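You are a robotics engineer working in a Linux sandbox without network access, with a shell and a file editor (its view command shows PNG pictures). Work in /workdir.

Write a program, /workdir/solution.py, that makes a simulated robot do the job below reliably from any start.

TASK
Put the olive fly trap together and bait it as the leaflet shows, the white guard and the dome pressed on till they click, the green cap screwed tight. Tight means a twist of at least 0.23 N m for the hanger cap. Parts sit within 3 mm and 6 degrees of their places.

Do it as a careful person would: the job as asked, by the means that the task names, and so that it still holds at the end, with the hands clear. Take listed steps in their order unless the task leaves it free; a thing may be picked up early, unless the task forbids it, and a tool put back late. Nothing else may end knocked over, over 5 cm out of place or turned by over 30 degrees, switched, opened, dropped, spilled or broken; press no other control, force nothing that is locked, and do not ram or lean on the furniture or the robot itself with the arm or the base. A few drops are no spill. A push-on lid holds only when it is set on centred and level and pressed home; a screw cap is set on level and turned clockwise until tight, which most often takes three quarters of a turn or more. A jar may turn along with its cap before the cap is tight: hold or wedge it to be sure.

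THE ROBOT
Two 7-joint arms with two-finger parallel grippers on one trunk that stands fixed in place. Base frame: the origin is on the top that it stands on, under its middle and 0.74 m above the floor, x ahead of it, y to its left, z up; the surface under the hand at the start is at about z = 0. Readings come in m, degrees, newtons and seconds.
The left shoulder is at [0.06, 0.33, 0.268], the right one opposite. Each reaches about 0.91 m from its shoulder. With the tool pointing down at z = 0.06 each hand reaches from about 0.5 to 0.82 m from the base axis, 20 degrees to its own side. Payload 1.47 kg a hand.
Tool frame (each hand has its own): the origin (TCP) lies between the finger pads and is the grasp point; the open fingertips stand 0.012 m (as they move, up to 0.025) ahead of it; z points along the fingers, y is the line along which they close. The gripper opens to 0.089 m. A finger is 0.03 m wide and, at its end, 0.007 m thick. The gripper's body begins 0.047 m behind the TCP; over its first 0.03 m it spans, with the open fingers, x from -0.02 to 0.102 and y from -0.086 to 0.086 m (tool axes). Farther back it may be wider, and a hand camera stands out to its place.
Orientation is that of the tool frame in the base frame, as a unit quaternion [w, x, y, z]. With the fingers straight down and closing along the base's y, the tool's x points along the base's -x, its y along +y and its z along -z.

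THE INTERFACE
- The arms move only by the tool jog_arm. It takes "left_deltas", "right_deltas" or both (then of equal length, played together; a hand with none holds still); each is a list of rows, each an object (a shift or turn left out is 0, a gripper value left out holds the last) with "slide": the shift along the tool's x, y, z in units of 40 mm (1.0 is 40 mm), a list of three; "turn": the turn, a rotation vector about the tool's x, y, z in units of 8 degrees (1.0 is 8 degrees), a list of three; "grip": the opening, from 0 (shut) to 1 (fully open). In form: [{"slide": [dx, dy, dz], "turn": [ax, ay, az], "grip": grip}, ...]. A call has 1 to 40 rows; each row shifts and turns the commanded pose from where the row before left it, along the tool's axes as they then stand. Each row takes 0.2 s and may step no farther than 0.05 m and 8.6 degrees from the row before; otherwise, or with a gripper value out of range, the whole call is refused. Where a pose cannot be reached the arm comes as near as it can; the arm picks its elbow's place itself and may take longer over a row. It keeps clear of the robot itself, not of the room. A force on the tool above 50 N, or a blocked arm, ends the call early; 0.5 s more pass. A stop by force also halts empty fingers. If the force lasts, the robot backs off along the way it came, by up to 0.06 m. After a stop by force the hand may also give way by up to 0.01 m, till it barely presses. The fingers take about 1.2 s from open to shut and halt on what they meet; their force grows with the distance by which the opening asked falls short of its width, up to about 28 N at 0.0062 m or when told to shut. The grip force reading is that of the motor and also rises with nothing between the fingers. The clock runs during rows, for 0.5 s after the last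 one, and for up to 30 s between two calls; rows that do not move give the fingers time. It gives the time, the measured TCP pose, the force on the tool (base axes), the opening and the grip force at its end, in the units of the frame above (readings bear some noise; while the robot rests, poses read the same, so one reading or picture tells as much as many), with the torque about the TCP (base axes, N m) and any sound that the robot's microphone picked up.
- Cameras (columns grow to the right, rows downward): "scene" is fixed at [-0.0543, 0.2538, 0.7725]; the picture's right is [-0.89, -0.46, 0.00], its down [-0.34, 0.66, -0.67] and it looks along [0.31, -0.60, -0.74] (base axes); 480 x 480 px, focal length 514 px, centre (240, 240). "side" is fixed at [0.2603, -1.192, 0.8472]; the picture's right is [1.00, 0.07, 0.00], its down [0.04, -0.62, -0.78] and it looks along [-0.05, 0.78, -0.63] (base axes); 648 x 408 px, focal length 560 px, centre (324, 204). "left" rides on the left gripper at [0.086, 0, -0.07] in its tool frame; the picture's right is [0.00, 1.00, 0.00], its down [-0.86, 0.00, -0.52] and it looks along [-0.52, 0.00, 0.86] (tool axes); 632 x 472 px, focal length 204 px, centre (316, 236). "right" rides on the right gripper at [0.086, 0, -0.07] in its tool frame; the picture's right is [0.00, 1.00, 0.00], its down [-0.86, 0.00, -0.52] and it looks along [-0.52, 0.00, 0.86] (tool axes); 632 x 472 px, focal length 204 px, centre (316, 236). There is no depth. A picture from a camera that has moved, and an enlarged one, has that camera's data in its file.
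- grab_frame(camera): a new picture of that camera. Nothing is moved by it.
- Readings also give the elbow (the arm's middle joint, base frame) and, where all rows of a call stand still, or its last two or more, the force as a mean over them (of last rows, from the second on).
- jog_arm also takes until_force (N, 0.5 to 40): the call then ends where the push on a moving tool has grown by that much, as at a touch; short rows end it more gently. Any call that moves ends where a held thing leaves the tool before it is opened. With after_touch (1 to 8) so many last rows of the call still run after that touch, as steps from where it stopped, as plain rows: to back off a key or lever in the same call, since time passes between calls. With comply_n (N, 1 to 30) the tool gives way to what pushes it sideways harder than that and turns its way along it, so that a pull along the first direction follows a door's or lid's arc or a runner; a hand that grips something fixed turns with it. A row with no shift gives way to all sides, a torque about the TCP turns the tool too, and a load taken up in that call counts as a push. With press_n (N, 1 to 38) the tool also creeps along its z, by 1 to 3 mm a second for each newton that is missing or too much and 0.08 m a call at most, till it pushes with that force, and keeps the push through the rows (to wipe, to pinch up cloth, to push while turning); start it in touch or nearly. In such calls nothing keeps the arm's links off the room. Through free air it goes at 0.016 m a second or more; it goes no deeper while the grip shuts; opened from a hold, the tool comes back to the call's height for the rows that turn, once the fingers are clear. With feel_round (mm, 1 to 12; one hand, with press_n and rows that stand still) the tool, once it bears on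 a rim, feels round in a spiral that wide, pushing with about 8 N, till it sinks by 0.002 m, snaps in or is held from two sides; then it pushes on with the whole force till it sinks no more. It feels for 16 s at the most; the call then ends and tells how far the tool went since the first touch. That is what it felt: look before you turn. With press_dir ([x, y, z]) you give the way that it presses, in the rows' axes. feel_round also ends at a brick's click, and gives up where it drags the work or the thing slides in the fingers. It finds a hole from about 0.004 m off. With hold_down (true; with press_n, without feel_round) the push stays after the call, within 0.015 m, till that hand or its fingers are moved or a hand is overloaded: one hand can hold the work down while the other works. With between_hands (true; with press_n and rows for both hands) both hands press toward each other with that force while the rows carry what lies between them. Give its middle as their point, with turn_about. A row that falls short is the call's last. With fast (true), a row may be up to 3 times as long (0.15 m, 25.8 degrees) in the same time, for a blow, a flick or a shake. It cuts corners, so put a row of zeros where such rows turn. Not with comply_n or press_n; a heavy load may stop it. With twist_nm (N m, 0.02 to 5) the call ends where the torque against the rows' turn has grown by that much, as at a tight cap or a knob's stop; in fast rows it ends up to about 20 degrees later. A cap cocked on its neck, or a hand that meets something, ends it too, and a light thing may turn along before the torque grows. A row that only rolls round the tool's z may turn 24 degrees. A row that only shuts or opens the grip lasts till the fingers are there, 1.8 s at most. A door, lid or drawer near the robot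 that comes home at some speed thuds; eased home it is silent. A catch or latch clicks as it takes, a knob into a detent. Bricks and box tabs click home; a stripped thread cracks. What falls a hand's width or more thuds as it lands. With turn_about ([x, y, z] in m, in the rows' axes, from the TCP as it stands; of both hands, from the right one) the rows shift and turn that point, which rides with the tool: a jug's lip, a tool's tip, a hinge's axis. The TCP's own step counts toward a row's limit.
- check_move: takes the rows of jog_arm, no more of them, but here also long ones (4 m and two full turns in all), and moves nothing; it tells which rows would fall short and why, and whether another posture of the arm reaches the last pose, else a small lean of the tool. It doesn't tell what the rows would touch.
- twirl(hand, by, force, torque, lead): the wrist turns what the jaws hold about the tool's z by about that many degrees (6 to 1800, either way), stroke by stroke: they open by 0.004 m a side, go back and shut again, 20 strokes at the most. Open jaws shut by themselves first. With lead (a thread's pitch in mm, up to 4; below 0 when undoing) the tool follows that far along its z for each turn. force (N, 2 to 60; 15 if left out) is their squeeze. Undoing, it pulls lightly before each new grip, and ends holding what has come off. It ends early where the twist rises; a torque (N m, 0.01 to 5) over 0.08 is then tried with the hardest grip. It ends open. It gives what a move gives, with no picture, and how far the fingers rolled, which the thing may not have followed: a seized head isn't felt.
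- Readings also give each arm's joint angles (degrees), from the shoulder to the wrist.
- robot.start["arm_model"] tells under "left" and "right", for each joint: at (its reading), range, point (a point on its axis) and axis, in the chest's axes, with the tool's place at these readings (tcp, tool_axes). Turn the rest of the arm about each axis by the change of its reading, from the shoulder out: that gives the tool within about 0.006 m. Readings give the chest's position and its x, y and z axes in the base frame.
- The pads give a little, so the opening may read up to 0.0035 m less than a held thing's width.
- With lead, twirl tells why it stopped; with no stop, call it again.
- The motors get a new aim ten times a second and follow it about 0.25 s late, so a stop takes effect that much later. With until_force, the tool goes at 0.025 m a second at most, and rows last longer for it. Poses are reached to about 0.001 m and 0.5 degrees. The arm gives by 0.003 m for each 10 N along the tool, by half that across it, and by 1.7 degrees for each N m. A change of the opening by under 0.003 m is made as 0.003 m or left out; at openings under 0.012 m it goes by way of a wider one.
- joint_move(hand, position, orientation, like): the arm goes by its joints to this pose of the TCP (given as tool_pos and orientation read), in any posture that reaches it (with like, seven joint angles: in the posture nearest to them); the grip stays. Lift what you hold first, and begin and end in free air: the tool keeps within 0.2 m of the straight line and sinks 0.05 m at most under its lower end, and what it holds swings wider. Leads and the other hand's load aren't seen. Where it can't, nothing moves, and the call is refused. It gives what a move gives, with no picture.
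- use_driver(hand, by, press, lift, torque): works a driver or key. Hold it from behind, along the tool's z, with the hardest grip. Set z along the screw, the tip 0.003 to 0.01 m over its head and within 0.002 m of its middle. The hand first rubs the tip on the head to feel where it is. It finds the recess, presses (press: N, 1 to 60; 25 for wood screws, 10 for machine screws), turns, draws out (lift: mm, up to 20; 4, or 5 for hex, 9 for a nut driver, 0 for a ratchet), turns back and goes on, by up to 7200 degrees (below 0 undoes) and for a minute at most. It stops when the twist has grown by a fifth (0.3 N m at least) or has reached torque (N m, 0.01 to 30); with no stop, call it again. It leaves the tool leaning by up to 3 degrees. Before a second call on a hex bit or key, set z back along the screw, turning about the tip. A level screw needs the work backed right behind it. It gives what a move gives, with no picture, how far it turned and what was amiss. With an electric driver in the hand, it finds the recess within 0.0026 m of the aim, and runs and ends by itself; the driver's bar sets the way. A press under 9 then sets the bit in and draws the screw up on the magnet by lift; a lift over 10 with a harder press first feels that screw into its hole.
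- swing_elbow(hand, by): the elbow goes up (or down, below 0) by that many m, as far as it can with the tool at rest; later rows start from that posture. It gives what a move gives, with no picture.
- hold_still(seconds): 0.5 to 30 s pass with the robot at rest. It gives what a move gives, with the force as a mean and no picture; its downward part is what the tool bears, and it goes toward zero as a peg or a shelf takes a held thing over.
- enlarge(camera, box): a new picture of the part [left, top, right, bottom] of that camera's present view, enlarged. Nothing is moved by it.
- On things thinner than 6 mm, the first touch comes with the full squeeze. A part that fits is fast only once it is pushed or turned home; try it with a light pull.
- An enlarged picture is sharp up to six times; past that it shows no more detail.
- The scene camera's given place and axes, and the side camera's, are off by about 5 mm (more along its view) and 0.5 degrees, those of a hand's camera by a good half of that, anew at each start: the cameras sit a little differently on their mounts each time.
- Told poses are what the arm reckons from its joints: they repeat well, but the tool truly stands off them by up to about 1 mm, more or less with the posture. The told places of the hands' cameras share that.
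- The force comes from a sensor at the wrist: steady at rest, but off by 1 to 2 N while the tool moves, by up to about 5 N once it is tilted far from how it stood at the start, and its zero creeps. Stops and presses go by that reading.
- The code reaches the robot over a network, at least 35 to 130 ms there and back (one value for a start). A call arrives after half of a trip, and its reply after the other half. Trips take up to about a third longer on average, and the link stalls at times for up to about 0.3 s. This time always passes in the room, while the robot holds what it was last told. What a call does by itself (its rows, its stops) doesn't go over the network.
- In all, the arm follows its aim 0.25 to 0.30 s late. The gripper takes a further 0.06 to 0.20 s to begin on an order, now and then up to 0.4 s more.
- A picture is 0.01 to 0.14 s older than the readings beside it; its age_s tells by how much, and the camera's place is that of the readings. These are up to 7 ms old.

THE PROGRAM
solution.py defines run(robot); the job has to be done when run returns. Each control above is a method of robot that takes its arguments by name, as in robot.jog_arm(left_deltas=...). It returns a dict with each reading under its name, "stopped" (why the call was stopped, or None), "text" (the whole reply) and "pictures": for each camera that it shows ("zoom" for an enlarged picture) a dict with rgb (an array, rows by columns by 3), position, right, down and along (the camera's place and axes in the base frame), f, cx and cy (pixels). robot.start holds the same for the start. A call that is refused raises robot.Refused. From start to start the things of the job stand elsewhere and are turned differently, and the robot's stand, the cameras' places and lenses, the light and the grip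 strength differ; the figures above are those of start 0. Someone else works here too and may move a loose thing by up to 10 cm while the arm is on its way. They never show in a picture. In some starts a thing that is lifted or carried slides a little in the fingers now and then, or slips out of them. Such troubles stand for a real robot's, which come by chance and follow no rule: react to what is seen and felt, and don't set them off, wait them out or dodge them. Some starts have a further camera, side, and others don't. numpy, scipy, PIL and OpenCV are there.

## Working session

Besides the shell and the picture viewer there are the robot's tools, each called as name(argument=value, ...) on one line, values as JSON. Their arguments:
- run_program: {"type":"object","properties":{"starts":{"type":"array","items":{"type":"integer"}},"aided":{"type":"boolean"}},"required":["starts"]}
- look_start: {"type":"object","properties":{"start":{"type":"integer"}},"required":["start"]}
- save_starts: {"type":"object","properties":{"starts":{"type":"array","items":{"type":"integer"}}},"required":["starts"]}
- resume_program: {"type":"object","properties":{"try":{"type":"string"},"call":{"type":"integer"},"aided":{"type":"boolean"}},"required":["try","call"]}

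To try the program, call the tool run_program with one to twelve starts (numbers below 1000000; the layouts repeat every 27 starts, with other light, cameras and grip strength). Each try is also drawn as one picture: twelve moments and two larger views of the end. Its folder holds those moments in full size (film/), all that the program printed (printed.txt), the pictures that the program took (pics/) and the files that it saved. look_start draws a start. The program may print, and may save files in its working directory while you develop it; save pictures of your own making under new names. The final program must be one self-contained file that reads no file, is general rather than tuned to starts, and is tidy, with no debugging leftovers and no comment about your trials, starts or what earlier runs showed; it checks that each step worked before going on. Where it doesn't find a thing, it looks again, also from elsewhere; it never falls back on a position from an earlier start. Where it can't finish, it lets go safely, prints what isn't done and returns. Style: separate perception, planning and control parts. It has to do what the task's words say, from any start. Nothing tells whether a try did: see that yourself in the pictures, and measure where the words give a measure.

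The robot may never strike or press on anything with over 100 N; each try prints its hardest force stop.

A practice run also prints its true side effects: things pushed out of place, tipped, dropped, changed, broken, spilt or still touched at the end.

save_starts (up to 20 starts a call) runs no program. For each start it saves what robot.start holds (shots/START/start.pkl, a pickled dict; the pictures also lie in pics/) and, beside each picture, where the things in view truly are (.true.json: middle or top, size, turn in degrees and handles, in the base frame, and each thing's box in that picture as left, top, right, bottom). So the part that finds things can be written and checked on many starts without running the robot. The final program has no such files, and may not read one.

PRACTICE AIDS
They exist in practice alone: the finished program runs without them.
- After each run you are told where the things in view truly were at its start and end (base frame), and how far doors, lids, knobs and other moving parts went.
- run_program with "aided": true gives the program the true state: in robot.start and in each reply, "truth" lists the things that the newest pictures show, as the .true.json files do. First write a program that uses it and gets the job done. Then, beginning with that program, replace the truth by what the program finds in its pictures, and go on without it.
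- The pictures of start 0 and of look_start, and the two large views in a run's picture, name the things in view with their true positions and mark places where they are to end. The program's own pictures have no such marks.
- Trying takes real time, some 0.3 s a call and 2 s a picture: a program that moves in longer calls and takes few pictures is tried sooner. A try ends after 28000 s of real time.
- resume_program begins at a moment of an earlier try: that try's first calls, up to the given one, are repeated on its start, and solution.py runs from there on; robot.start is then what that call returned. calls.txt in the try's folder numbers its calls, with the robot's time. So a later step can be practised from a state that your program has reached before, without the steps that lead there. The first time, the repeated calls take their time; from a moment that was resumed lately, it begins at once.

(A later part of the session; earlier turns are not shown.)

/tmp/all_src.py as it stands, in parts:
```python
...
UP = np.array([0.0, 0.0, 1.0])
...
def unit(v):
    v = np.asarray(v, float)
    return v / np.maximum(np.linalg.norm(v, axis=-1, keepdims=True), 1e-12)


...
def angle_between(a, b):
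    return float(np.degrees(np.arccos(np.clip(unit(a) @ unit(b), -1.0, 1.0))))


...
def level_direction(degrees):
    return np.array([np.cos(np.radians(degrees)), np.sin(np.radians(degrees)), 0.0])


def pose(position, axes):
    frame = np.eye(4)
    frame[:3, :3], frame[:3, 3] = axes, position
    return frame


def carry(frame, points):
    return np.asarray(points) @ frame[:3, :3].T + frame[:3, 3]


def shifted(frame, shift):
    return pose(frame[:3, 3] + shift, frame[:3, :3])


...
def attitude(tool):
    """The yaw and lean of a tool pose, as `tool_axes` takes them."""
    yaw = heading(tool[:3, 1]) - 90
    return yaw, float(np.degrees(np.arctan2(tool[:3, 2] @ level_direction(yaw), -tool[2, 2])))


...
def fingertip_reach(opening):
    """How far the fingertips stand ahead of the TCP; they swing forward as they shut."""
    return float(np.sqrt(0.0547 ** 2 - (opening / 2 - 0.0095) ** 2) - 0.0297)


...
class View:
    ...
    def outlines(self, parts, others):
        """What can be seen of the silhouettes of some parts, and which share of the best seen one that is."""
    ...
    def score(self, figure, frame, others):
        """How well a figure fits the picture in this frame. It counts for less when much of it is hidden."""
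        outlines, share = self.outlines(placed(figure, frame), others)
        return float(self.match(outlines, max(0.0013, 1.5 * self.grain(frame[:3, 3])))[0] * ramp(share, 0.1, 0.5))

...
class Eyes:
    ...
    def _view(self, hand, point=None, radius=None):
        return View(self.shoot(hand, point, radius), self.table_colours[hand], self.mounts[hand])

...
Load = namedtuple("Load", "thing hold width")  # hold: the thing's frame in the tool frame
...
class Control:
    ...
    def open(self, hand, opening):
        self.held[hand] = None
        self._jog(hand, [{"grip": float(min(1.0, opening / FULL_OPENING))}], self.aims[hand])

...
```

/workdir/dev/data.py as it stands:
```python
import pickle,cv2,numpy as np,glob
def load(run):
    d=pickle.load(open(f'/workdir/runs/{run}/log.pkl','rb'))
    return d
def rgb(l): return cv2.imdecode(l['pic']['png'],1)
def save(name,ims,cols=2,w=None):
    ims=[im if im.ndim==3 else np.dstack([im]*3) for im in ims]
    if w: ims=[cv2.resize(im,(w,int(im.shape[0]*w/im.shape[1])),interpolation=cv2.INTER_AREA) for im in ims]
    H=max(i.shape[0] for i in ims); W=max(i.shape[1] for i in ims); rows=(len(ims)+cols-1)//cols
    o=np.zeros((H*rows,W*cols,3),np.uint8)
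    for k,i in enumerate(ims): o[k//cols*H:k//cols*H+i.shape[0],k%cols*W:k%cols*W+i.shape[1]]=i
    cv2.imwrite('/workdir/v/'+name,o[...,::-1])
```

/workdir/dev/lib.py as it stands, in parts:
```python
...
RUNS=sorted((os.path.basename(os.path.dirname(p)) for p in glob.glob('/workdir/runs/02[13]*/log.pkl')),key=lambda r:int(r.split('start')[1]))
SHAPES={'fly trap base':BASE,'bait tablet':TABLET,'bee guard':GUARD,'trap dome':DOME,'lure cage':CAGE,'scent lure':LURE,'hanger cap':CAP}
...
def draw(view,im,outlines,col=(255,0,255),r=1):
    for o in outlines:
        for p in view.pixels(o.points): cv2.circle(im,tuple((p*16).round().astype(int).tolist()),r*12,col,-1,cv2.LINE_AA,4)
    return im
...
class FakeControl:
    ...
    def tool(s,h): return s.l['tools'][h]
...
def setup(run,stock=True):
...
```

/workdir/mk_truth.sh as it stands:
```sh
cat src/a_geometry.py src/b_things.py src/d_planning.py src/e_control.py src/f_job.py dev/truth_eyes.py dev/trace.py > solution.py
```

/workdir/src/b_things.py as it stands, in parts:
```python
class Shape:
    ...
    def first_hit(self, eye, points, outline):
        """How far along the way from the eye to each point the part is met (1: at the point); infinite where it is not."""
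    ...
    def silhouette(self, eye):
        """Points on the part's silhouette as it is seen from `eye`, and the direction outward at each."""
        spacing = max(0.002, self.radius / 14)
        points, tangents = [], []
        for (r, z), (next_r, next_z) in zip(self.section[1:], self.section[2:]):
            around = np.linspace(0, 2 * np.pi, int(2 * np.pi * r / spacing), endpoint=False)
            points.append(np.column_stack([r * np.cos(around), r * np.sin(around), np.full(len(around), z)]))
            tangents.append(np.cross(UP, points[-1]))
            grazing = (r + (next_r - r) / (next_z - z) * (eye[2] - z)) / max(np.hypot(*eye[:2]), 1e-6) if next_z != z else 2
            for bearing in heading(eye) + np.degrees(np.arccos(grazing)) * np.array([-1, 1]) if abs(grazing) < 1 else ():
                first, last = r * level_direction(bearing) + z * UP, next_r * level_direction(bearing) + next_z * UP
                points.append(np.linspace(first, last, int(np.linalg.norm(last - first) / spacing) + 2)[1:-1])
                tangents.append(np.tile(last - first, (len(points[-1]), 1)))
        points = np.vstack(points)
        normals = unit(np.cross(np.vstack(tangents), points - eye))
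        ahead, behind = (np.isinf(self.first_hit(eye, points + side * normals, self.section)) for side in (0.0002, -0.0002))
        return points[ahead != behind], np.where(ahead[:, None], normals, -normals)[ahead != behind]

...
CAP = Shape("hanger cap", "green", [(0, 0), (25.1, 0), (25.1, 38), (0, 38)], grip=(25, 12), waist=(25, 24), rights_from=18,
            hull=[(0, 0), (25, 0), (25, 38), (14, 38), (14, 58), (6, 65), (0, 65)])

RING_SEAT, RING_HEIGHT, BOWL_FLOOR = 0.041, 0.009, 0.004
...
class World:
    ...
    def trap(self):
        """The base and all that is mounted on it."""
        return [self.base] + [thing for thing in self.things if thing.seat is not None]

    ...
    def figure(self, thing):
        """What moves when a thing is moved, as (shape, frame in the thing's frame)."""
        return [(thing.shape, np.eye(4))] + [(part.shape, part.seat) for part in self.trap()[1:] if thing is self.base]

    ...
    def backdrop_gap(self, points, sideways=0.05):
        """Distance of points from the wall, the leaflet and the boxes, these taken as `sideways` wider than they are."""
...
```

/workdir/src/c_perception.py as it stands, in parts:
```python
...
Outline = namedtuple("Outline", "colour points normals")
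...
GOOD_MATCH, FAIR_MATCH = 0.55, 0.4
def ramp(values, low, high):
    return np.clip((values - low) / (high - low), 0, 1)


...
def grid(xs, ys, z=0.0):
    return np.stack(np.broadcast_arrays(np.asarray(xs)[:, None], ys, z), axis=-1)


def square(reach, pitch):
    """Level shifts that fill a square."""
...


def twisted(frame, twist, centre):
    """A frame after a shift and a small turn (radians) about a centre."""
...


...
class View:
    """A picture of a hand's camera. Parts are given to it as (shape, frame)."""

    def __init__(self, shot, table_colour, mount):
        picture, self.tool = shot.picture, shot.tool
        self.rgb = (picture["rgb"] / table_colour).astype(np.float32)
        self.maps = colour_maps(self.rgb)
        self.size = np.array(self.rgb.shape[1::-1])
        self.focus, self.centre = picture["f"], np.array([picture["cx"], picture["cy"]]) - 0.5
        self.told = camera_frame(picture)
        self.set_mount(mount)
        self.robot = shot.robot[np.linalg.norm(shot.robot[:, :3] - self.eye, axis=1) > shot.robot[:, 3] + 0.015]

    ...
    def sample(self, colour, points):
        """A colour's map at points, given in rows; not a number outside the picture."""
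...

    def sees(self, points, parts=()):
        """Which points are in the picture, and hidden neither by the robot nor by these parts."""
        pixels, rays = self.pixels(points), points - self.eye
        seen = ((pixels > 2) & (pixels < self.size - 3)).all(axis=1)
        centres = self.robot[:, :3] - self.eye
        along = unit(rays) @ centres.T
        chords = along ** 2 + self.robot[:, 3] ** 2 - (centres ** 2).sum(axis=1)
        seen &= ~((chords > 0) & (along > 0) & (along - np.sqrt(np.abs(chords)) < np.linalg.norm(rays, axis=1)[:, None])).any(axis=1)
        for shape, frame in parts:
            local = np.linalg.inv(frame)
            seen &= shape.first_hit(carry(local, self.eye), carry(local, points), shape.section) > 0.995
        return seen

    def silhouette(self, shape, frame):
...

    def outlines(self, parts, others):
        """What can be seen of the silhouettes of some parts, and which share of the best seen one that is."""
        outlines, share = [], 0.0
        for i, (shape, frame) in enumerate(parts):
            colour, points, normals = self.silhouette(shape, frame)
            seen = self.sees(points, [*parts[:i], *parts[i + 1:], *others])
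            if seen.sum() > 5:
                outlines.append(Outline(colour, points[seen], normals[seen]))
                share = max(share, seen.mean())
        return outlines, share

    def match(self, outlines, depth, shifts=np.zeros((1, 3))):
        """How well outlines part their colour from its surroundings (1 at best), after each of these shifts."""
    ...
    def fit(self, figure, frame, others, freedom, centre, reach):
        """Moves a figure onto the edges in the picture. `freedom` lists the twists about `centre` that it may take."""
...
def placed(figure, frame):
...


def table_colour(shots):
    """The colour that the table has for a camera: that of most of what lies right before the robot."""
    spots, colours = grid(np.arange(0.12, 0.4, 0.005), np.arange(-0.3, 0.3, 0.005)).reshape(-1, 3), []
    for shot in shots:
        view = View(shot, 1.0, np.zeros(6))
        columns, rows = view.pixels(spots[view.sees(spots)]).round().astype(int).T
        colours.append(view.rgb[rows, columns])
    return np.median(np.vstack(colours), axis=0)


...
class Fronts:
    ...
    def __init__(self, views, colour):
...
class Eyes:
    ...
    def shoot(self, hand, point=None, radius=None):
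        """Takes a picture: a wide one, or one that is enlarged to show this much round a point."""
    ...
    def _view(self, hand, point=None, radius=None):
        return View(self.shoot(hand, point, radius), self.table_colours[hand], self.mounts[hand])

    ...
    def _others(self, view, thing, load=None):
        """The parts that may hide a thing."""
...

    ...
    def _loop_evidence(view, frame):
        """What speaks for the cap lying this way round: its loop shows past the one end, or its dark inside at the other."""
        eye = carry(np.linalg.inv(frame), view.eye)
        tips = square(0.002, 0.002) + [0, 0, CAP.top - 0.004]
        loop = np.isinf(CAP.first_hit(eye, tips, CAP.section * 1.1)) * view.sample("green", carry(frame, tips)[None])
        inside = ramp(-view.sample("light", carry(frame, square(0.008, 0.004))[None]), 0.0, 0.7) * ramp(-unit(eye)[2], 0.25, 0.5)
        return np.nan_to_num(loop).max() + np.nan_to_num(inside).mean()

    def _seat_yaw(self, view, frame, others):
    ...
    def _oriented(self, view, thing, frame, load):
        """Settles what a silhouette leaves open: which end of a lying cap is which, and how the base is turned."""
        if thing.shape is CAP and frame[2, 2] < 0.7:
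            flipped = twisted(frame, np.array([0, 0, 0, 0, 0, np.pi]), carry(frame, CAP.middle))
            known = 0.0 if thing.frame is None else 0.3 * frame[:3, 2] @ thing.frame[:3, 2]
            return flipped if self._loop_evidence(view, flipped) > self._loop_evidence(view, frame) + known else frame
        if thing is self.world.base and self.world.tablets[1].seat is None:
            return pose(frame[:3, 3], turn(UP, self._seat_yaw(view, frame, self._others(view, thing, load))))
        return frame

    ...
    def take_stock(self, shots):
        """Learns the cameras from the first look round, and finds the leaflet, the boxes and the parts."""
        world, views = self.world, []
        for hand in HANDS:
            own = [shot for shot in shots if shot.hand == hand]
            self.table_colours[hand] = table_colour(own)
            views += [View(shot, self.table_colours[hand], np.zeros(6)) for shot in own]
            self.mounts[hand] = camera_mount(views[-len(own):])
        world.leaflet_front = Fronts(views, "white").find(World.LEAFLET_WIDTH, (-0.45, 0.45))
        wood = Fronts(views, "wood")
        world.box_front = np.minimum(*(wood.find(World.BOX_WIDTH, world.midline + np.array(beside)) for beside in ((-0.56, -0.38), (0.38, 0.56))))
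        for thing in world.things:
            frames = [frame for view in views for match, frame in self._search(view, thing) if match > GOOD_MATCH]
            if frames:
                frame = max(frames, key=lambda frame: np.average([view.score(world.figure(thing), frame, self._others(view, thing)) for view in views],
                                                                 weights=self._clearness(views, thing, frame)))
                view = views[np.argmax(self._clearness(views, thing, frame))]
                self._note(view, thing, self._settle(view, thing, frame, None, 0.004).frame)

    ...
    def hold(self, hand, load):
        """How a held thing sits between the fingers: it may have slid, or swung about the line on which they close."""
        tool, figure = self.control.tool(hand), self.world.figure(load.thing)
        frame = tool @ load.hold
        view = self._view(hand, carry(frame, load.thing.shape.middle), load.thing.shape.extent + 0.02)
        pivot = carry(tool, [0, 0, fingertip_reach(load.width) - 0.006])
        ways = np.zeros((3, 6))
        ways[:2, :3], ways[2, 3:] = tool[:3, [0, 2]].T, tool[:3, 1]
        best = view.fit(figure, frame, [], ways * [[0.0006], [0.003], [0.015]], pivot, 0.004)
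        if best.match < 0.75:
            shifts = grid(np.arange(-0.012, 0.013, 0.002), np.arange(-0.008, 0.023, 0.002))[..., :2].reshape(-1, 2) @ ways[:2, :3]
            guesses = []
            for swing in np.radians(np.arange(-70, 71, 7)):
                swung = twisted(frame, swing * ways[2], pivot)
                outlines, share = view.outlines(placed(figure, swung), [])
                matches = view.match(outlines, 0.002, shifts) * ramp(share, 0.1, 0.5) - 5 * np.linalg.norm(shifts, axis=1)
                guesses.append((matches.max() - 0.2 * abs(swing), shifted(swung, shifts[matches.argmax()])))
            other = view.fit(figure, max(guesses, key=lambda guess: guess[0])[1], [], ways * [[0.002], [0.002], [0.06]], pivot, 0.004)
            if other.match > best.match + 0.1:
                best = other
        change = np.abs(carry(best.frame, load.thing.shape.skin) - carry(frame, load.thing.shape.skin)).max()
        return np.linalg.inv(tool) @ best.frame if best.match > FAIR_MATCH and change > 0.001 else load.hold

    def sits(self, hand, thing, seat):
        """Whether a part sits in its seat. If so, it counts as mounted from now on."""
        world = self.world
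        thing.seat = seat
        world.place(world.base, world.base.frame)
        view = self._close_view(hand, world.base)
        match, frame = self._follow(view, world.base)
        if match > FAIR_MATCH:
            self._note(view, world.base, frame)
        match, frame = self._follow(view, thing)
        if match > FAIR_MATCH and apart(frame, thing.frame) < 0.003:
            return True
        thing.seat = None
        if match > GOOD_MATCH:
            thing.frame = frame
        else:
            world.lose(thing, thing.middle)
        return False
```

View /workdir/v/b0.png

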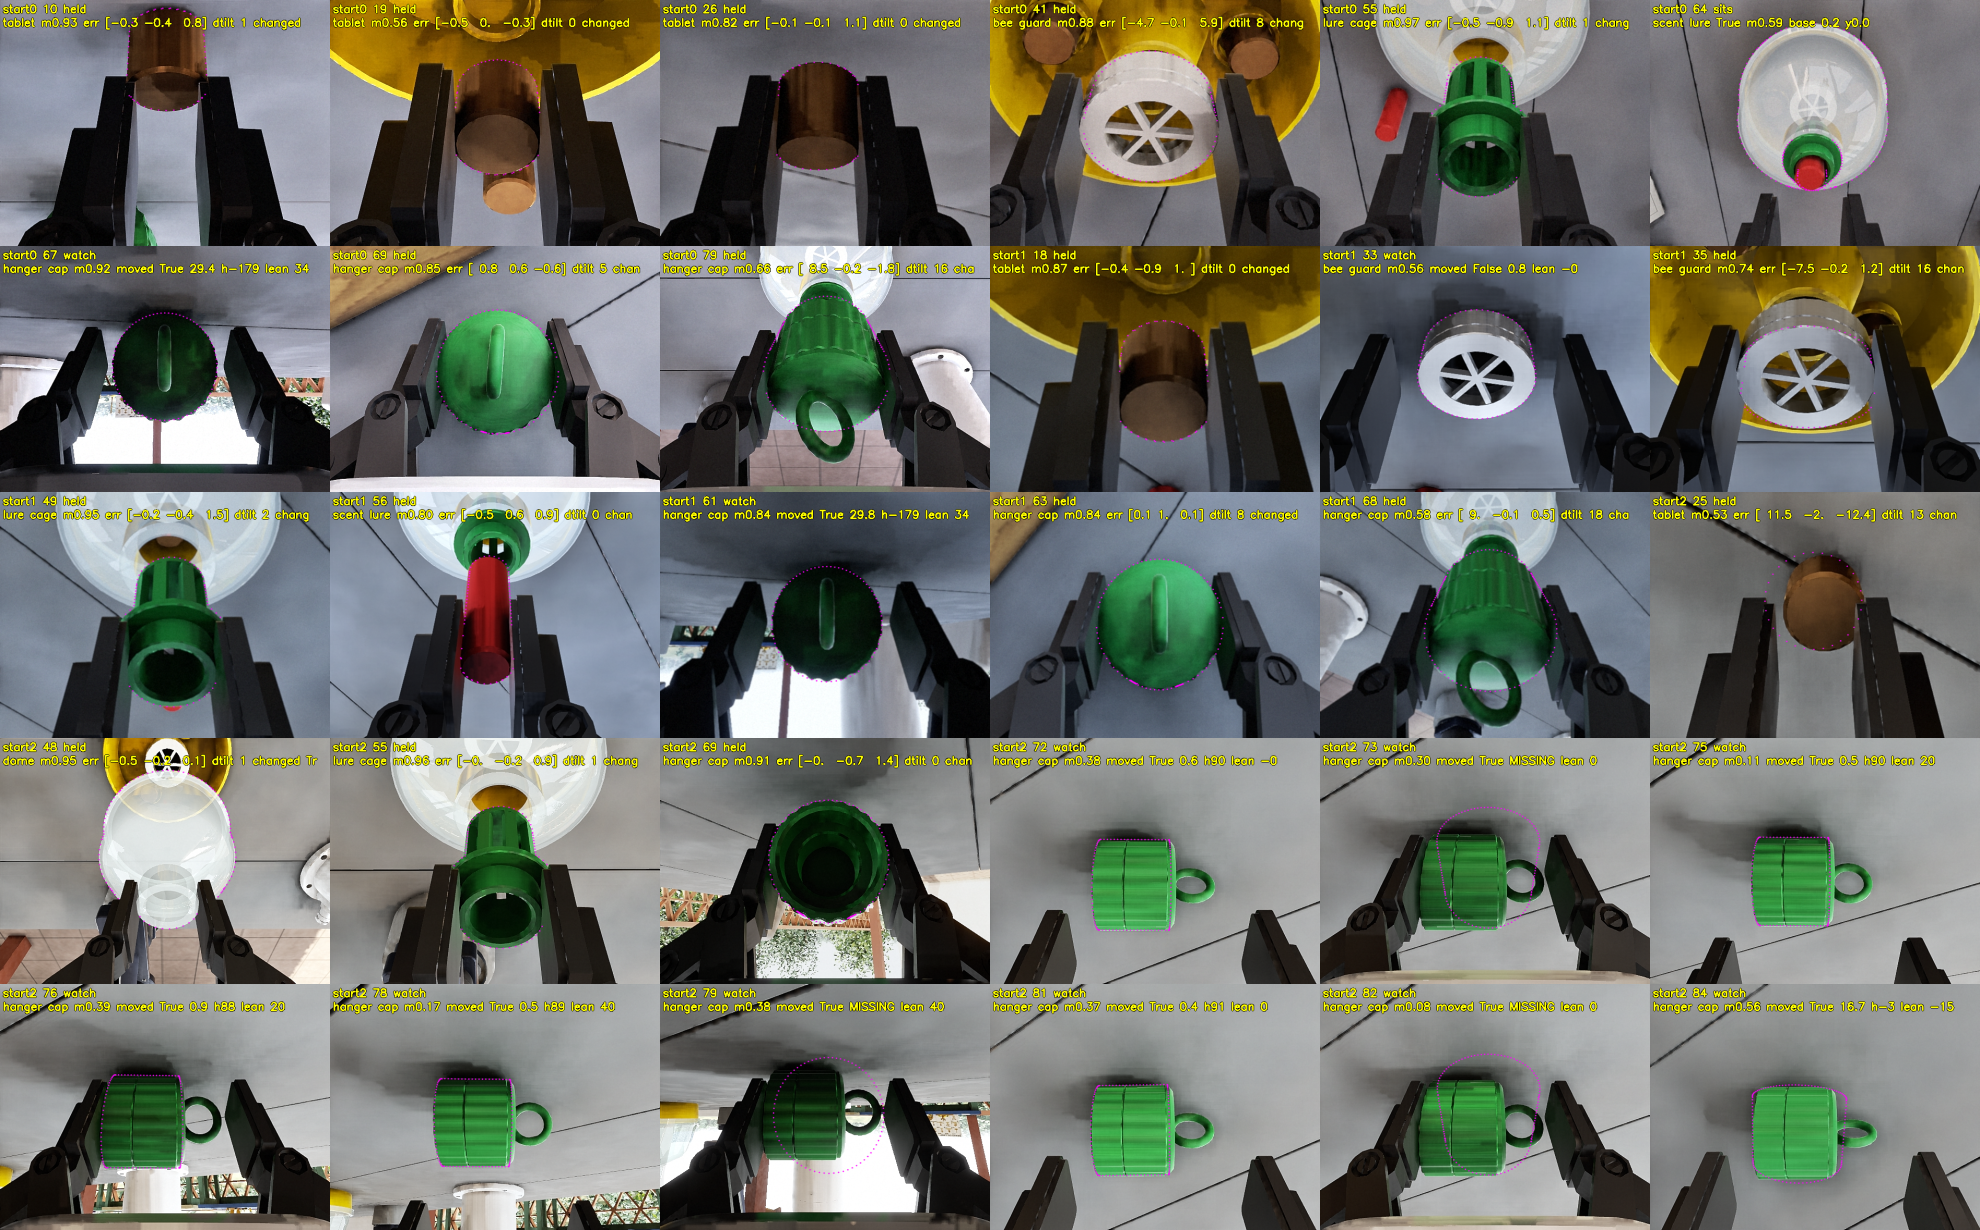

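View /workdir/v/b1.png

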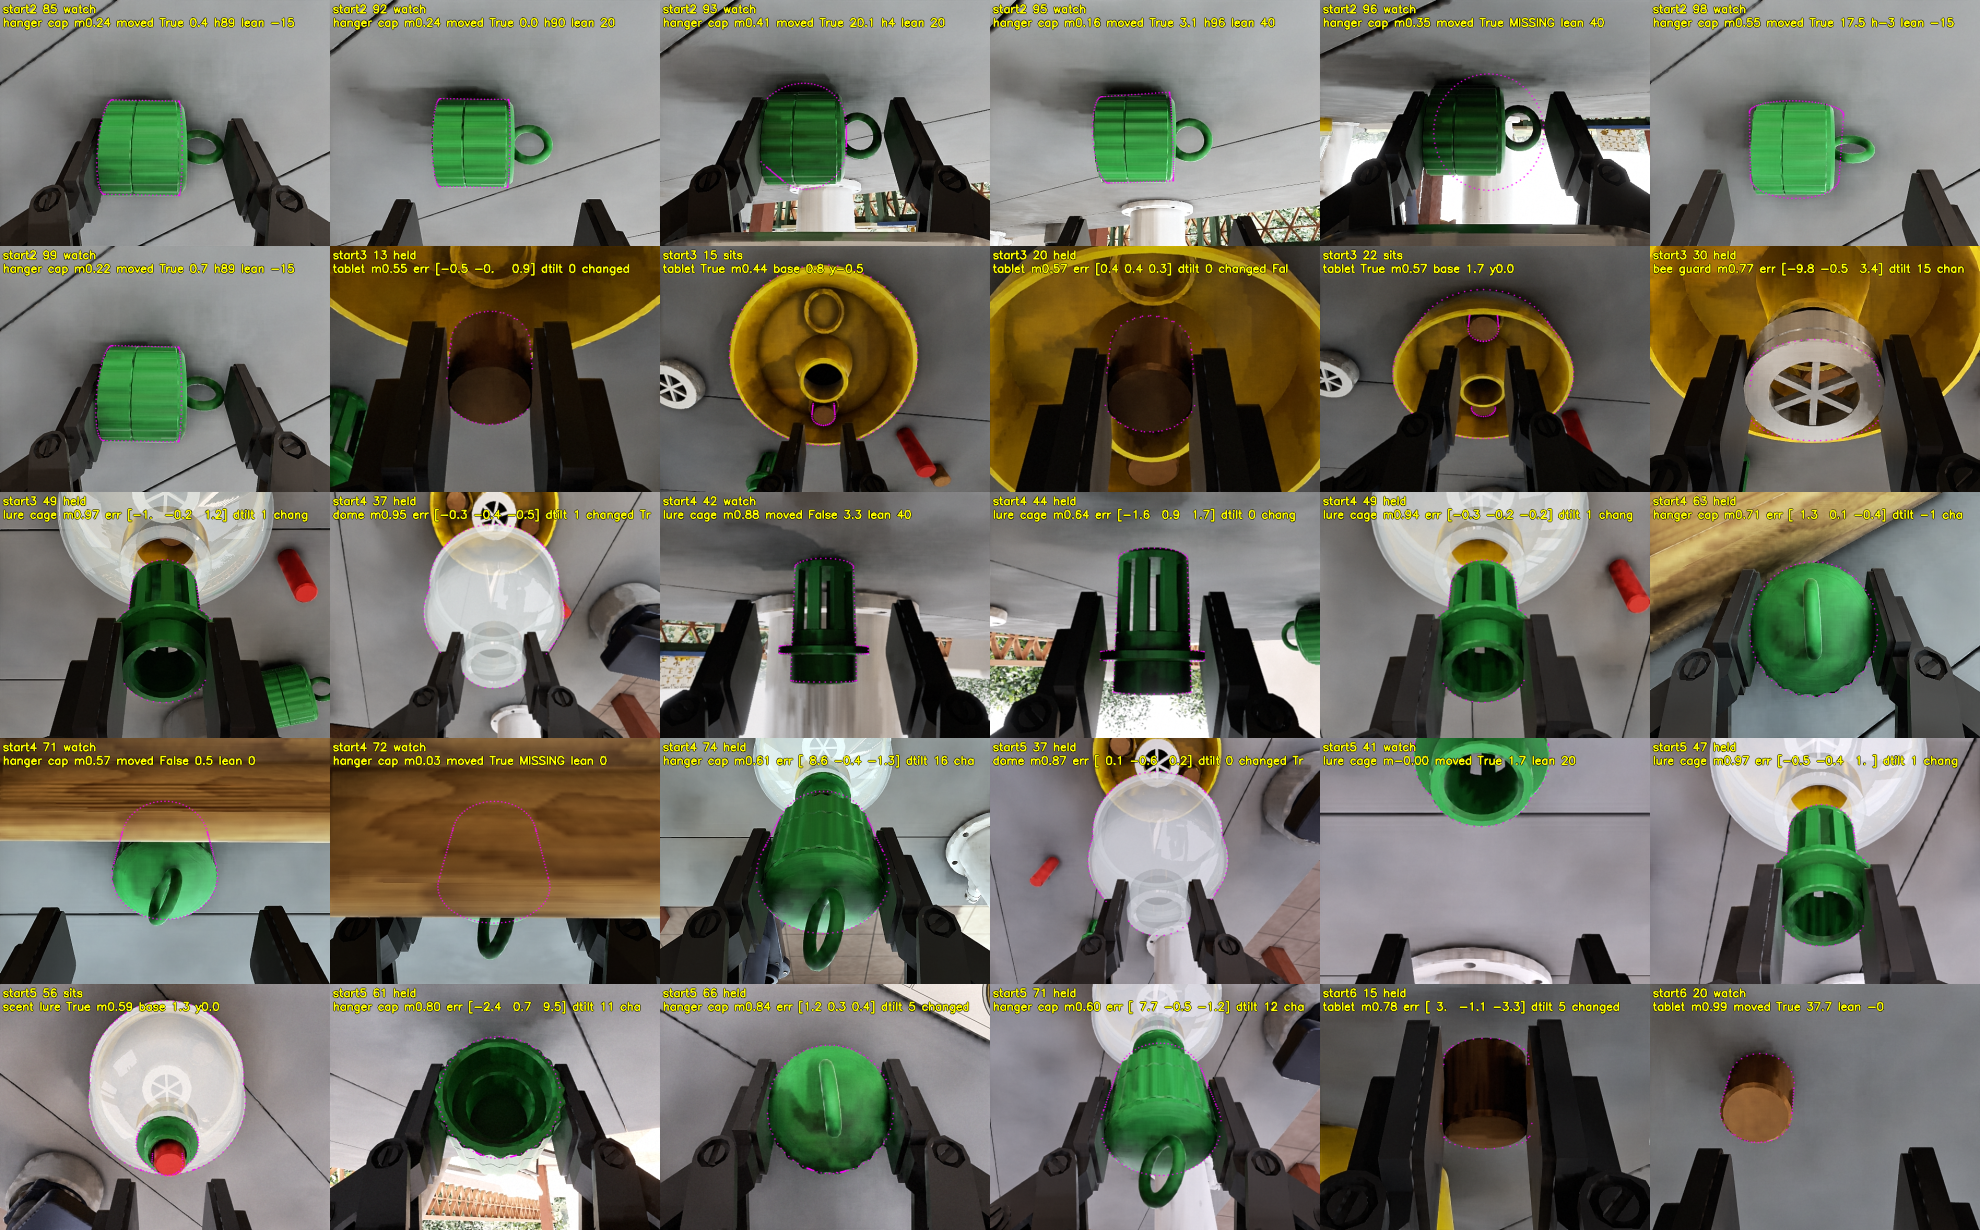

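View /workdir/v/b2.png

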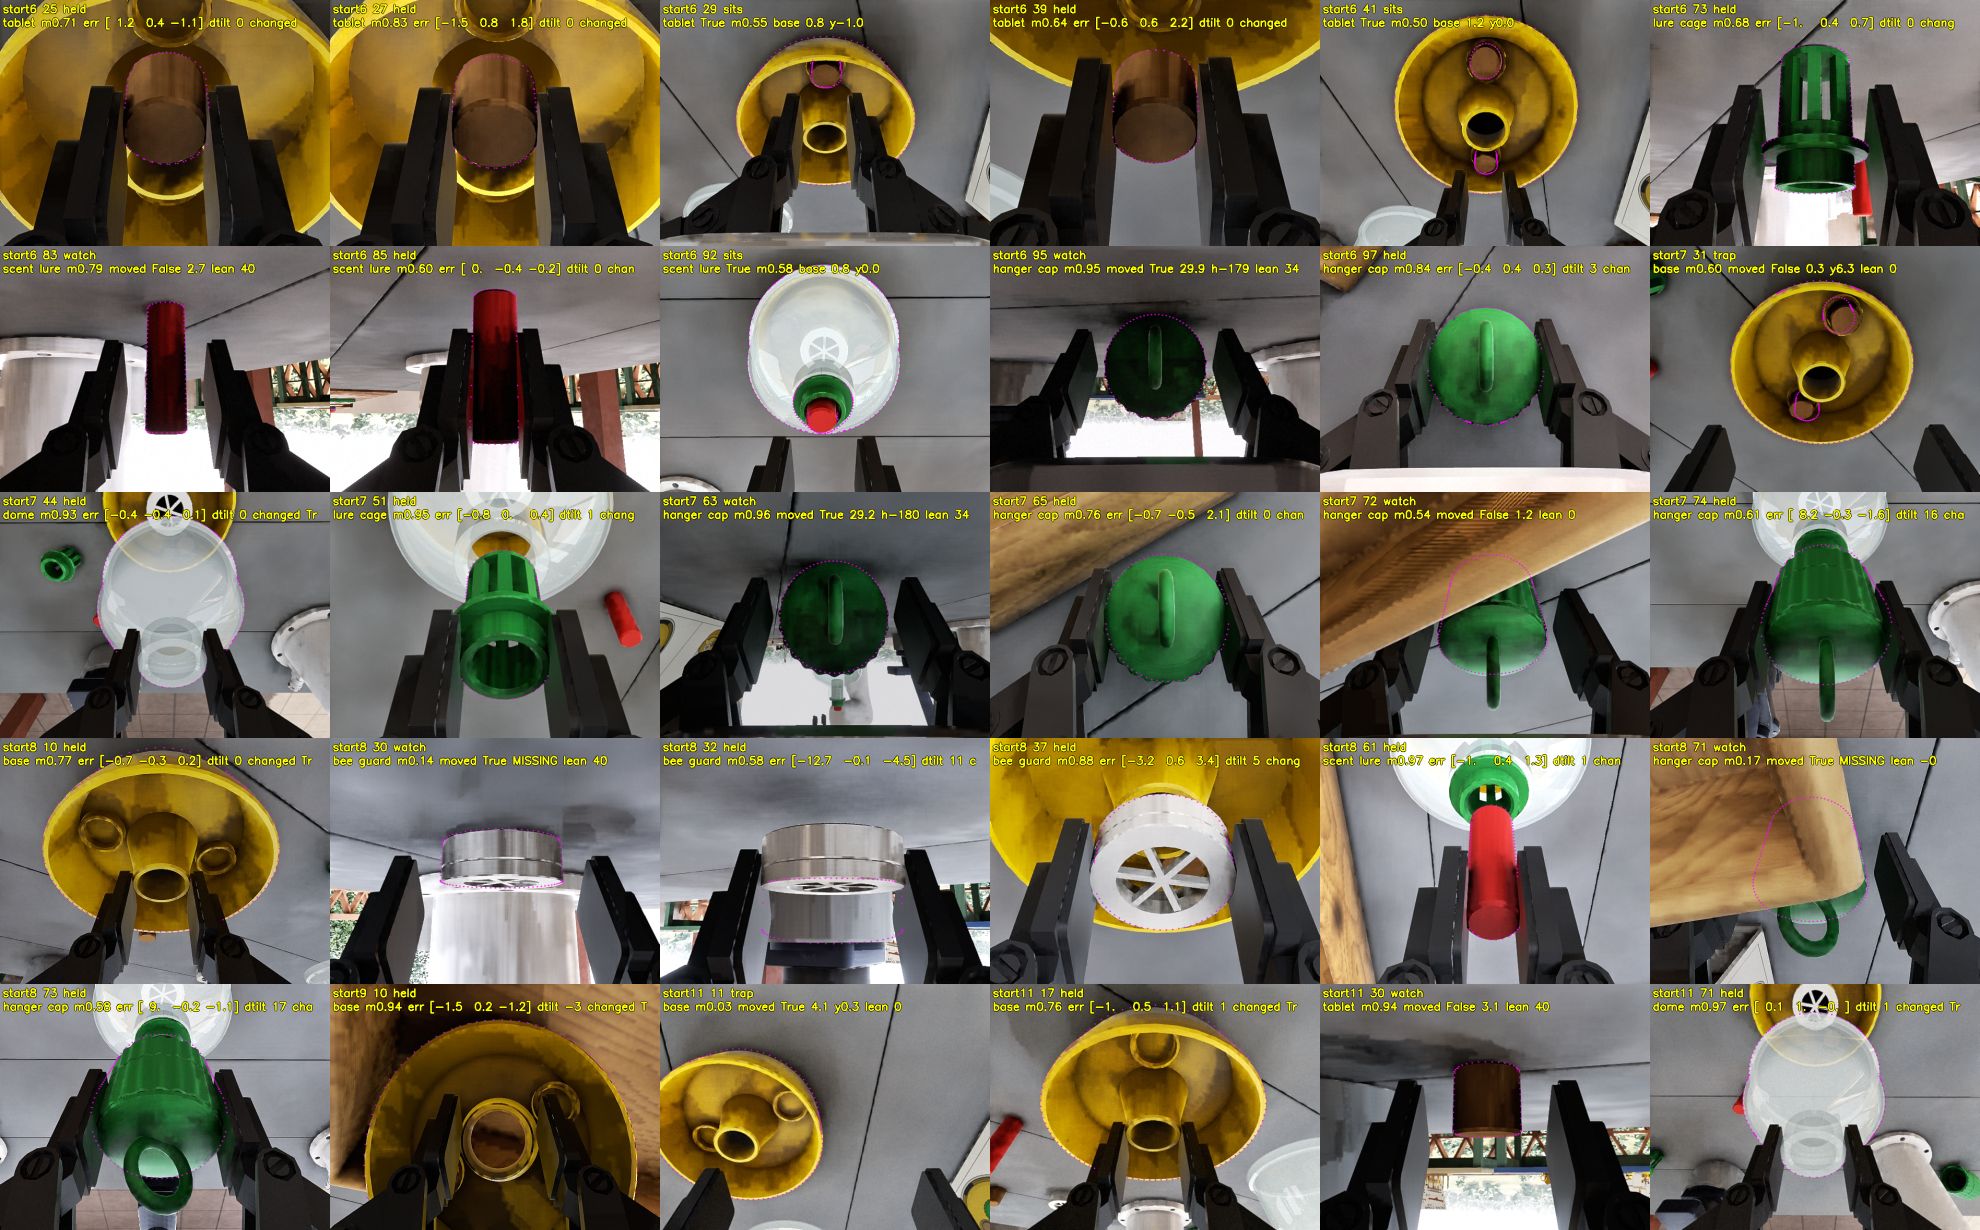

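```bash
cd /workdir && cat > q3.py <<'E'
exec(open('dev/lib.py').read())
ims=[]
for run,i in (('023_start0',79),('023_start7',74),('023_start0',41),('023_start3',30)):
    d,c,w,e,shots=setup(run,False); l=d['log'][i]; c.l=l; h=l['hand']; T=l['tools'][h]
    th=w.things[l['load'][0]]; v=e._view(h); F=T@l['load'][1]
    t=[t for t in l['truth'] if SHAPES.get(t['name']) is th.shape][0]; print(t, carry(F,[0,0,th.shape.top/2]))
    o=v.outlines([(th.shape,F)],[])[0]; print(v.score([(th.shape,np.eye(4))],F,[]))
    ims.append(draw(v,rgb(l).copy(),o,r=2))
    m=v.maps[th.shape.colour]; ims.append(draw(v,np.dstack([np.clip(m*100+128,0,255).astype(np.uint8)]*3).copy(),o,r=2))
save('c.png',ims,4,480)
E
python q3.py
```

```text
{'name': 'hanger cap', 'centre': [0.282, -0.159, 0.204], 'size': [0.05, 0.05, 0.065], 'yaw': -128.0, 'tilt': 0, 'foot_top_z': [0.172, 0.237]} [ 0.28130019 -0.1588      0.2042    ]
0.457684921511149
{'name': 'hanger cap', 'centre': [0.255, -0.095, 0.206], 'size': [0.05, 0.05, 0.065], 'yaw': -180.0, 'tilt': 0, 'foot_top_z': [0.173, 0.239]} [ 0.25379874 -0.0946904   0.20580031]
0.4190705623783049
{'name': 'bee guard', 'centre': [0.275, -0.156, 0.061], 'size': [0.042, 0.042, 0.014], 'yaw': -81.0, 'tilt': 0, 'foot_top_z': [0.054, 0.068]} [ 0.27525602 -0.15651359  0.06109967]
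0.7214728817343712
{'name': 'bee guard', 'centre': [0.284, 0.043, 0.062], 'size': [0.042, 0.042, 0.014], 'yaw': 147.0, 'tilt': 0, 'foot_top_z': [0.054, 0.069]} [0.28398105 0.04347816 0.06140098]
0.5882485779492479
```

View /workdir/v/c.png

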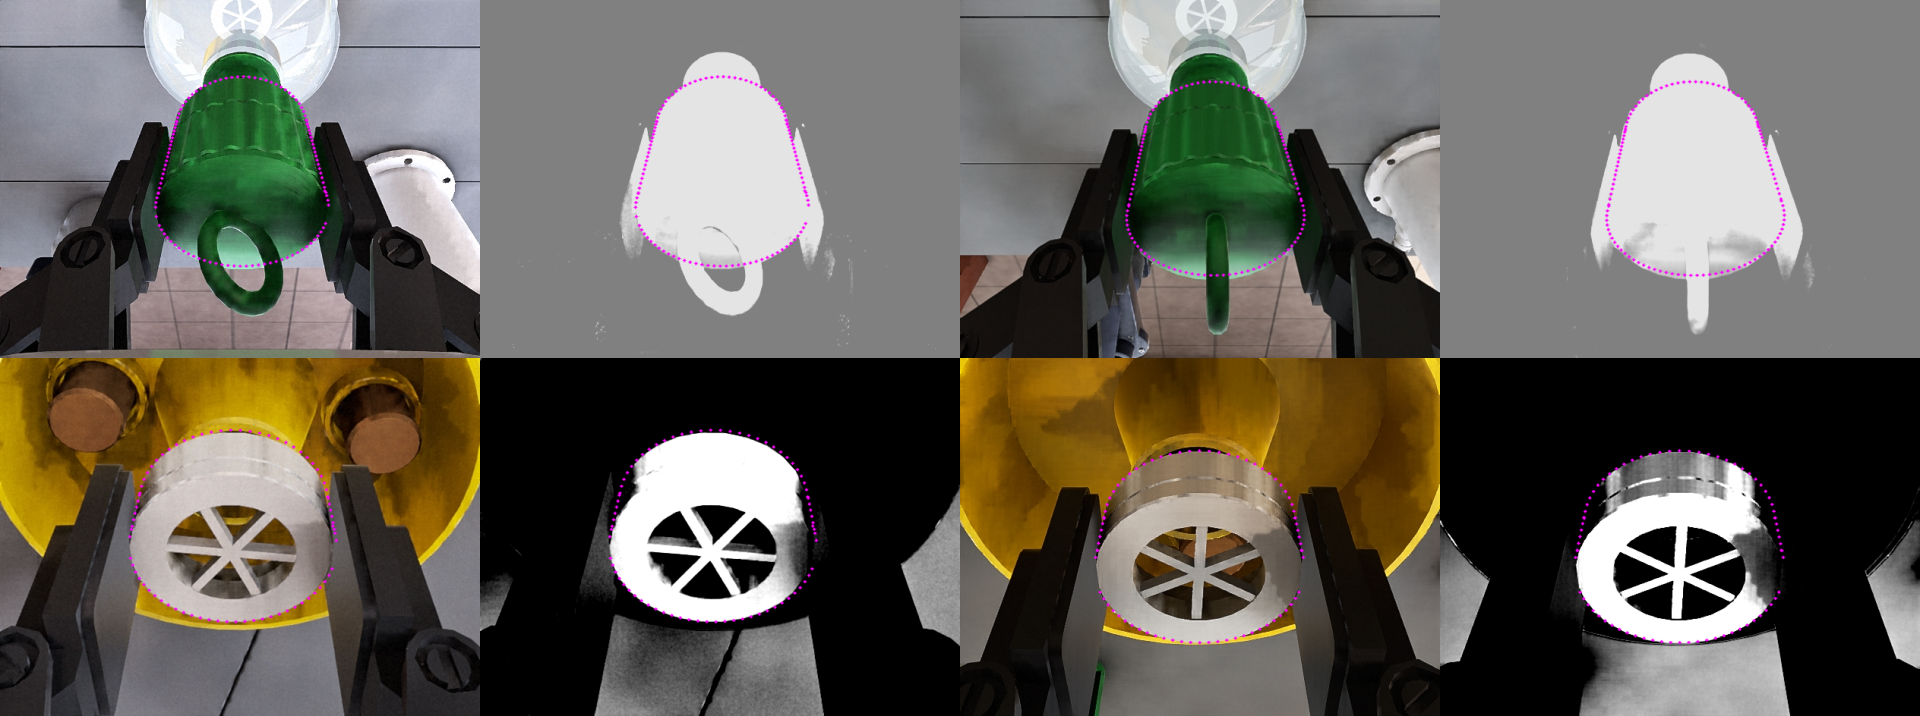

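```bash
cd /workdir && python - <<'E'
p='src/c_perception.py'; s=open(p).read()
def rep(a,b):
    global s
    assert s.count(a)==1,(s.count(a),a); s=s.replace(a,b)
rep('''    def __init__(self, shot, table_colour, mount):
        picture, self.tool = shot.picture, shot.tool
''','''    def __init__(self, shot, world, table_colour, mount):
        picture, self.tool, self.world = shot.picture, shot.tool, world
''')
rep('''        """Which points are in the picture, and hidden neither by the robot nor by these parts."""
        pixels, rays = self.pixels(points), points - self.eye
        seen = ((pixels > 2) & (pixels < self.size - 3)).all(axis=1)
''','''        """Which points are in the picture, and hidden neither by the robot, nor by the backdrop, nor by these parts."""
        pixels, rays = self.pixels(points), points - self.eye
        seen = ((pixels > 2) & (pixels < self.size - 3)).all(axis=1)
        seen &= self.world.backdrop_gap(self.eye + np.linspace(0.15, 0.85, 8)[:, None, None] * rays, 0.0).min(axis=0) > -0.005
''')
rep('''        """What can be seen of the silhouettes of some parts, and which share of the best seen one that is."""
        outlines, share = [], 0.0
        for i, (shape, frame) in enumerate(parts):
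            colour, points, normals = self.silhouette(shape, frame)
            seen = self.sees(points, [*parts[:i], *parts[i + 1:], *others])
            if seen.sum() > 5:
                outlines.append(Outline(colour, points[seen], normals[seen]))
                share = max(share, seen.mean())
        return outlines, share
''','''        """What shows of the silhouettes of some parts, and which share of the best seen one is not hidden.

        An edge does not show against a part of its own colour, nor against a finger, which mirrors it.
        """
        outlines, share = [], 0.0
        for i, (shape, frame) in enumerate(parts):
            colour, points, normals = self.silhouette(shape, frame)
            seen = self.sees(points, [*parts[:i], *parts[i + 1:], *others])
            beyond = points + 0.03 * unit(points - self.eye)
            shows = seen & self.sees(beyond) & ~self._backed_by(points, [other for other in others if other[0].colour == colour])
            if shows.sum() > max(5, 0.15 * len(shows)):
                outlines.append(Outline(colour, points[shows], normals[shows]))
                share = max(share, seen.mean())
        return outlines, share

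    def _backed_by(self, points, parts):
        backed = np.zeros(len(points), bool)
        for shape, frame in parts:
            local = np.linalg.inv(frame)
            backed |= np.isfinite(shape.first_hit(carry(local, self.eye), carry(local, points), shape.section))
        return backed
''')
rep('''def table_colour(shots):''','''def table_colour(shots, world):''')
rep('''View(shot, 1.0, np.zeros(6))''','''View(shot, world, 1.0, np.zeros(6))''')
rep('''View(self.shoot(hand, point, radius), self.table_colours[hand], self.mounts[hand])''','''View(self.shoot(hand, point, radius), self.world, self.table_colours[hand], self.mounts[hand])''')
rep('''table_colour(own)
            views += [View(shot, self.table_colours[hand], np.zeros(6)) for shot in own]''','''table_colour(own, world)
            views += [View(shot, world, self.table_colours[hand], np.zeros(6)) for shot in own]''')
rep('''        inside = ramp(-view.sample("light", carry(frame, square(0.008, 0.004))[None]), 0.0, 0.7) * ramp(-unit(eye)[2], 0.25, 0.5)
        return np.nan_to_num(loop).max() + np.nan_to_num(inside).mean()
''','''        rim, middle = (view.sample("light", carry(frame, [[radius * level_direction(bearing) for bearing in range(0, 360, 30)]]))
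                       for radius in (0.0235, 0.009))
        hollow = ramp(np.nan_to_num(rim - middle).mean(), 0.05, 0.3) * ramp(-unit(eye)[2], 0.25, 0.5)
        return np.nan_to_num(loop).max() + hollow
''')
rep('''known = 0.0 if thing.frame is None else 0.3 * frame''','''known = 0.0 if thing.frame is None else 0.6 * frame''')
open(p,'w').write(s)
p='src/b_things.py'; s=open(p).read()
rep('''side * normals, self.section)) for side''','''side * normals, self.hull)) for side''')
rep('''hull=[(0, 0), (25, 0), (25, 38), (14, 38)''','''hull=[(0, 0), (25.1, 0), (25.1, 38), (14, 38)''')
open(p,'w').write(s)
E
cat > q4.py <<'E'
exec(open('dev/lib.py').read())
steps={6:(RING_SEAT,.004),7:(-RING_SEAT,.004),5:(0,.033),1:(0,.030),3:(0,.104),4:(0,.108),2:(0,.126)}
rows=[]
for run in RUNS:
    d,c,w,e,shots=setup(run,False)
    for i,l in enumerate(d['log']):
        if l['tag']!='held' or i>100 or (run=='023_start9' and i>14): continue
        c.l=l; h=l['hand']; T=l['tools'][h]
        for k,th in enumerate(w.things):
            th.frame=None if l['frames'][k] is None else l['frames'][k].copy(); th.seat=pose([steps[k][0],0,steps[k][1]],np.eye(3)) if l['seated'][k] else None
        th=w.things[l['load'][0]]; ld=Load(th,l['load'][1],l['openings'][h]); sh=th.shape
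        ts=[t for t in l['truth'] if SHAPES.get(t['name']) is sh]
        if not ts or (th is w.base and len(w.trap())>1): continue
        def err(H):
            mid=carry(T@H,[0,0,sh.top/2]); t=min(ts,key=lambda t:np.linalg.norm(t['centre']-mid)); a=angle_between((T@H)[:3,2],UP)
            return (T[:3,:3].T@(mid-t['centre'])*1000)[[0,2]], min(a-t['tilt'],180-a-t['tilt'],key=abs)
        H=e.hold(h,ld); v=e._view(h); o=e._others(v,th)
        (e0,t0),(e1,t1)=err(ld.hold),err(H)
        m0,m1=v.score(w.figure(th),T@ld.hold,o),v.score(w.figure(th),T@H,o)
        rows.append((sh.name,m0,m1,*e0,t0,*e1,t1,H is not ld.hold))
        if np.abs(e0).max()>1.7 or np.abs(e1).max()>1.7 or abs(t0)>3 or abs(t1)>3 or m1<.55:
            print(run,i,sh.name,'lean %.0f'%attitude(T)[1],'m %.2f -> %.2f'%(m0,m1),'err',e0.round(1),'%.0f ->'%t0,e1.round(1),'%.0f'%t1,flush=True)
for n in sorted({r[0] for r in rows}):
    a=np.array([r[1:] for r in rows if r[0]==n],float); q=np.abs(a[:,2:4]).max(1)<1.7
    print(n,len(a),'m0',np.percentile(a[q,0],[0,10,50]).round(2),'nominal mean',a[q,2:4].mean(0).round(1),'sd',a[q,2:4].std(0).round(1),'after mean',a[q,5:7].mean(0).round(1),'sd',a[q,5:7].std(0).round(1),'changed %.2f'%a[q,8].mean())
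E
python - <<'E'
p='/workdir/src/c_perception.py'; s=open(p).read()
a=s.index('        tool, figure = self.control.tool(hand), self.world.figure(load.thing)'); b=s.index('    def sits(')
s=s[:a]+'''        tool, figure = self.control.tool(hand), self.world.figure(load.thing)
        frame = tool @ load.hold
        view = self._view(hand, carry(frame, load.thing.shape.middle), load.thing.shape.extent + 0.02)
        others = self._others(view, load.thing)
        pivot = carry(tool, [0, 0, fingertip_reach(load.width) - 0.006])
        ways = np.zeros((3, 6))
        ways[:2, :3], ways[2, 3:] = tool[:3, [0, 2]].T, tool[:3, 1]
        best = view.fit(figure, frame, others, ways * [[0.0006], [0.002], [0.004]], pivot, 0.004)
        if best.match < 0.75:
            shifts = grid(np.arange(-0.012, 0.013, 0.002), np.arange(-0.008, 0.023, 0.002))[..., :2].reshape(-1, 2) @ ways[:2, :3]
            guesses = []
            for swing in np.radians(np.arange(-70, 71, 7)):
                swung = twisted(frame, swing * ways[2], pivot)
                outlines, share = view.outlines(placed(figure, swung), others)
                matches = view.match(outlines, 0.002, shifts) * ramp(share, 0.1, 0.5) - 8 * np.linalg.norm(shifts * [2, 2, 1], axis=1)
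                guesses.append((matches.max() - 0.2 * np.tanh(5 * abs(swing)), swing, shifted(swung, shifts[matches.argmax()])))
            _, swing, guess = max(guesses, key=lambda guess: guess[0])
            other = view.fit(figure, guess, others, ways * [[0.002], [0.002], [0.06 if swing else 0.004]], pivot, 0.004)
            if other.match > best.match + (0.3 if swing else 0.15):
                best = other
        change = np.abs(carry(best.frame, load.thing.shape.skin) - carry(frame, load.thing.shape.skin)).max()
        return np.linalg.inv(tool) @ best.frame if best.match > FAIR_MATCH and change > 0.0015 else load.hold

'''+s[b:]
open(p,'w').write(s)
E
time python q4.py
```

```text
023_start0 10 tablet lean 20 m 0.10 -> 0.92 err [ -5.8 -14.4] 0 -> [ 0.2 -0. ] 0
021_start1 35 bee guard lean -0 m 0.40 -> 0.74 err [-0.1  0.1] 0 -> [-7.8  1.5] 16
021_start2 25 tablet lean -20 m 0.12 -> 0.55 err [  6. -13.] 0 -> [ 11.7 -12.8] 13
021_start2 48 dome lean 0 m 0.51 -> 0.97 err [ 0.1 -4.9] 0 -> [-0.6  0.2] 0
023_start3 13 tablet lean 0 m 0.12 -> 0.55 err [-0.1 -2.3] 0 -> [-0.4  0.7] 0
023_start4 63 hanger cap lean -56 m -0.01 -> 0.92 err [3.1 2.6] -1 -> [ 1.1 -0.2] -1
023_start5 61 hanger cap lean 20 m 0.41 -> 0.95 err [0.2 0.4] -0 -> [-2.2  9.6] 12
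021_start6 25 tablet lean -0 m 0.75 -> 0.75 err [ 1.2 -2.5] 0 -> [ 1.2 -2.5] 0
021_start6 27 tablet lean 0 m 0.85 -> 0.85 err [-1.5  1.8] 0 -> [-1.5  1.8] 0
021_start6 39 tablet lean -0 m 0.27 -> 0.64 err [-0.8  0.3] 0 -> [-0.5  2.1] 0
023_start7 65 hanger cap lean -56 m 0.91 -> 0.91 err [-0.7  2.1] 0 -> [-0.7  2.1] 0
023_start8 32 bee guard lean 40 m 0.34 -> 0.34 err [-0.2  0. ] 0 -> [-0.2  0. ] 0
023_start9 10 base lean -1 m -0.01 -> -0.01 err [-1.2 21.7] -46 -> [-1.2 21.7] -46
023_start11 71 dome lean 0 m 0.58 -> 0.99 err [ 0.6 -4. ] 0 -> [-0.1  0. ] 0
023_start12 49 dome lean -0 m 0.87 -> 1.00 err [-0.1 -2.5] 0 -> [-0.3 -0.2] 0
023_start13 10 base lean 9 m 0.02 -> 0.75 err [-11.4  12.3] -57 -> [-5.  -1.5] -5
023_start29 60 dome lean 0 m 0.73 -> 0.98 err [-0.6 -2.6] 0 -> [-0.6  0.2] 0
base 7 m0 [0.65 0.66 0.71] nominal mean [-0.3  0.3] sd [0.6 0.2] after mean [-0.3  0.3] sd [0.6 0.2] changed 0.00
bee guard 21 m0 [0.34 0.63 0.81] nominal mean [-0.   0.3] sd [0.4 0.4] after mean [-0.4  0.3] sd [1.7 0.5] changed 0.05
dome 16 m0 [0.83 0.92 0.98] nominal mean [-0.3  0.2] sd [0.4 0.4] after mean [-0.3  0.2] sd [0.4 0.4] changed 0.00
hanger cap 25 m0 [0.19 0.66 0.82] nominal mean [-0.   0.1] sd [0.6 0.6] after mean [-0.2  0.4] sd [0.7 2. ] changed 0.09
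lure cage 15 m0 [0.69 0.74 0.99] nominal mean [0.1 0.2] sd [0.6 0.5] after mean [0.1 0.2] sd [0.6 0.5] changed 0.00
scent lure 14 m0 [0.8  0.88 0.94] nominal mean [-0.1 -0. ] sd [0.4 0.4] after mean [-0.1 -0. ] sd [0.4 0.4] changed 0.00
tablet 41 m0 [0.27 0.65 0.85] nominal mean [0.  0.1] sd [0.5 0.4] after mean [0.  0.1] sd [0.5 0.5] changed 0.03
real	0m11.244s
user	0m10.909s
sys	0m0.356s
```

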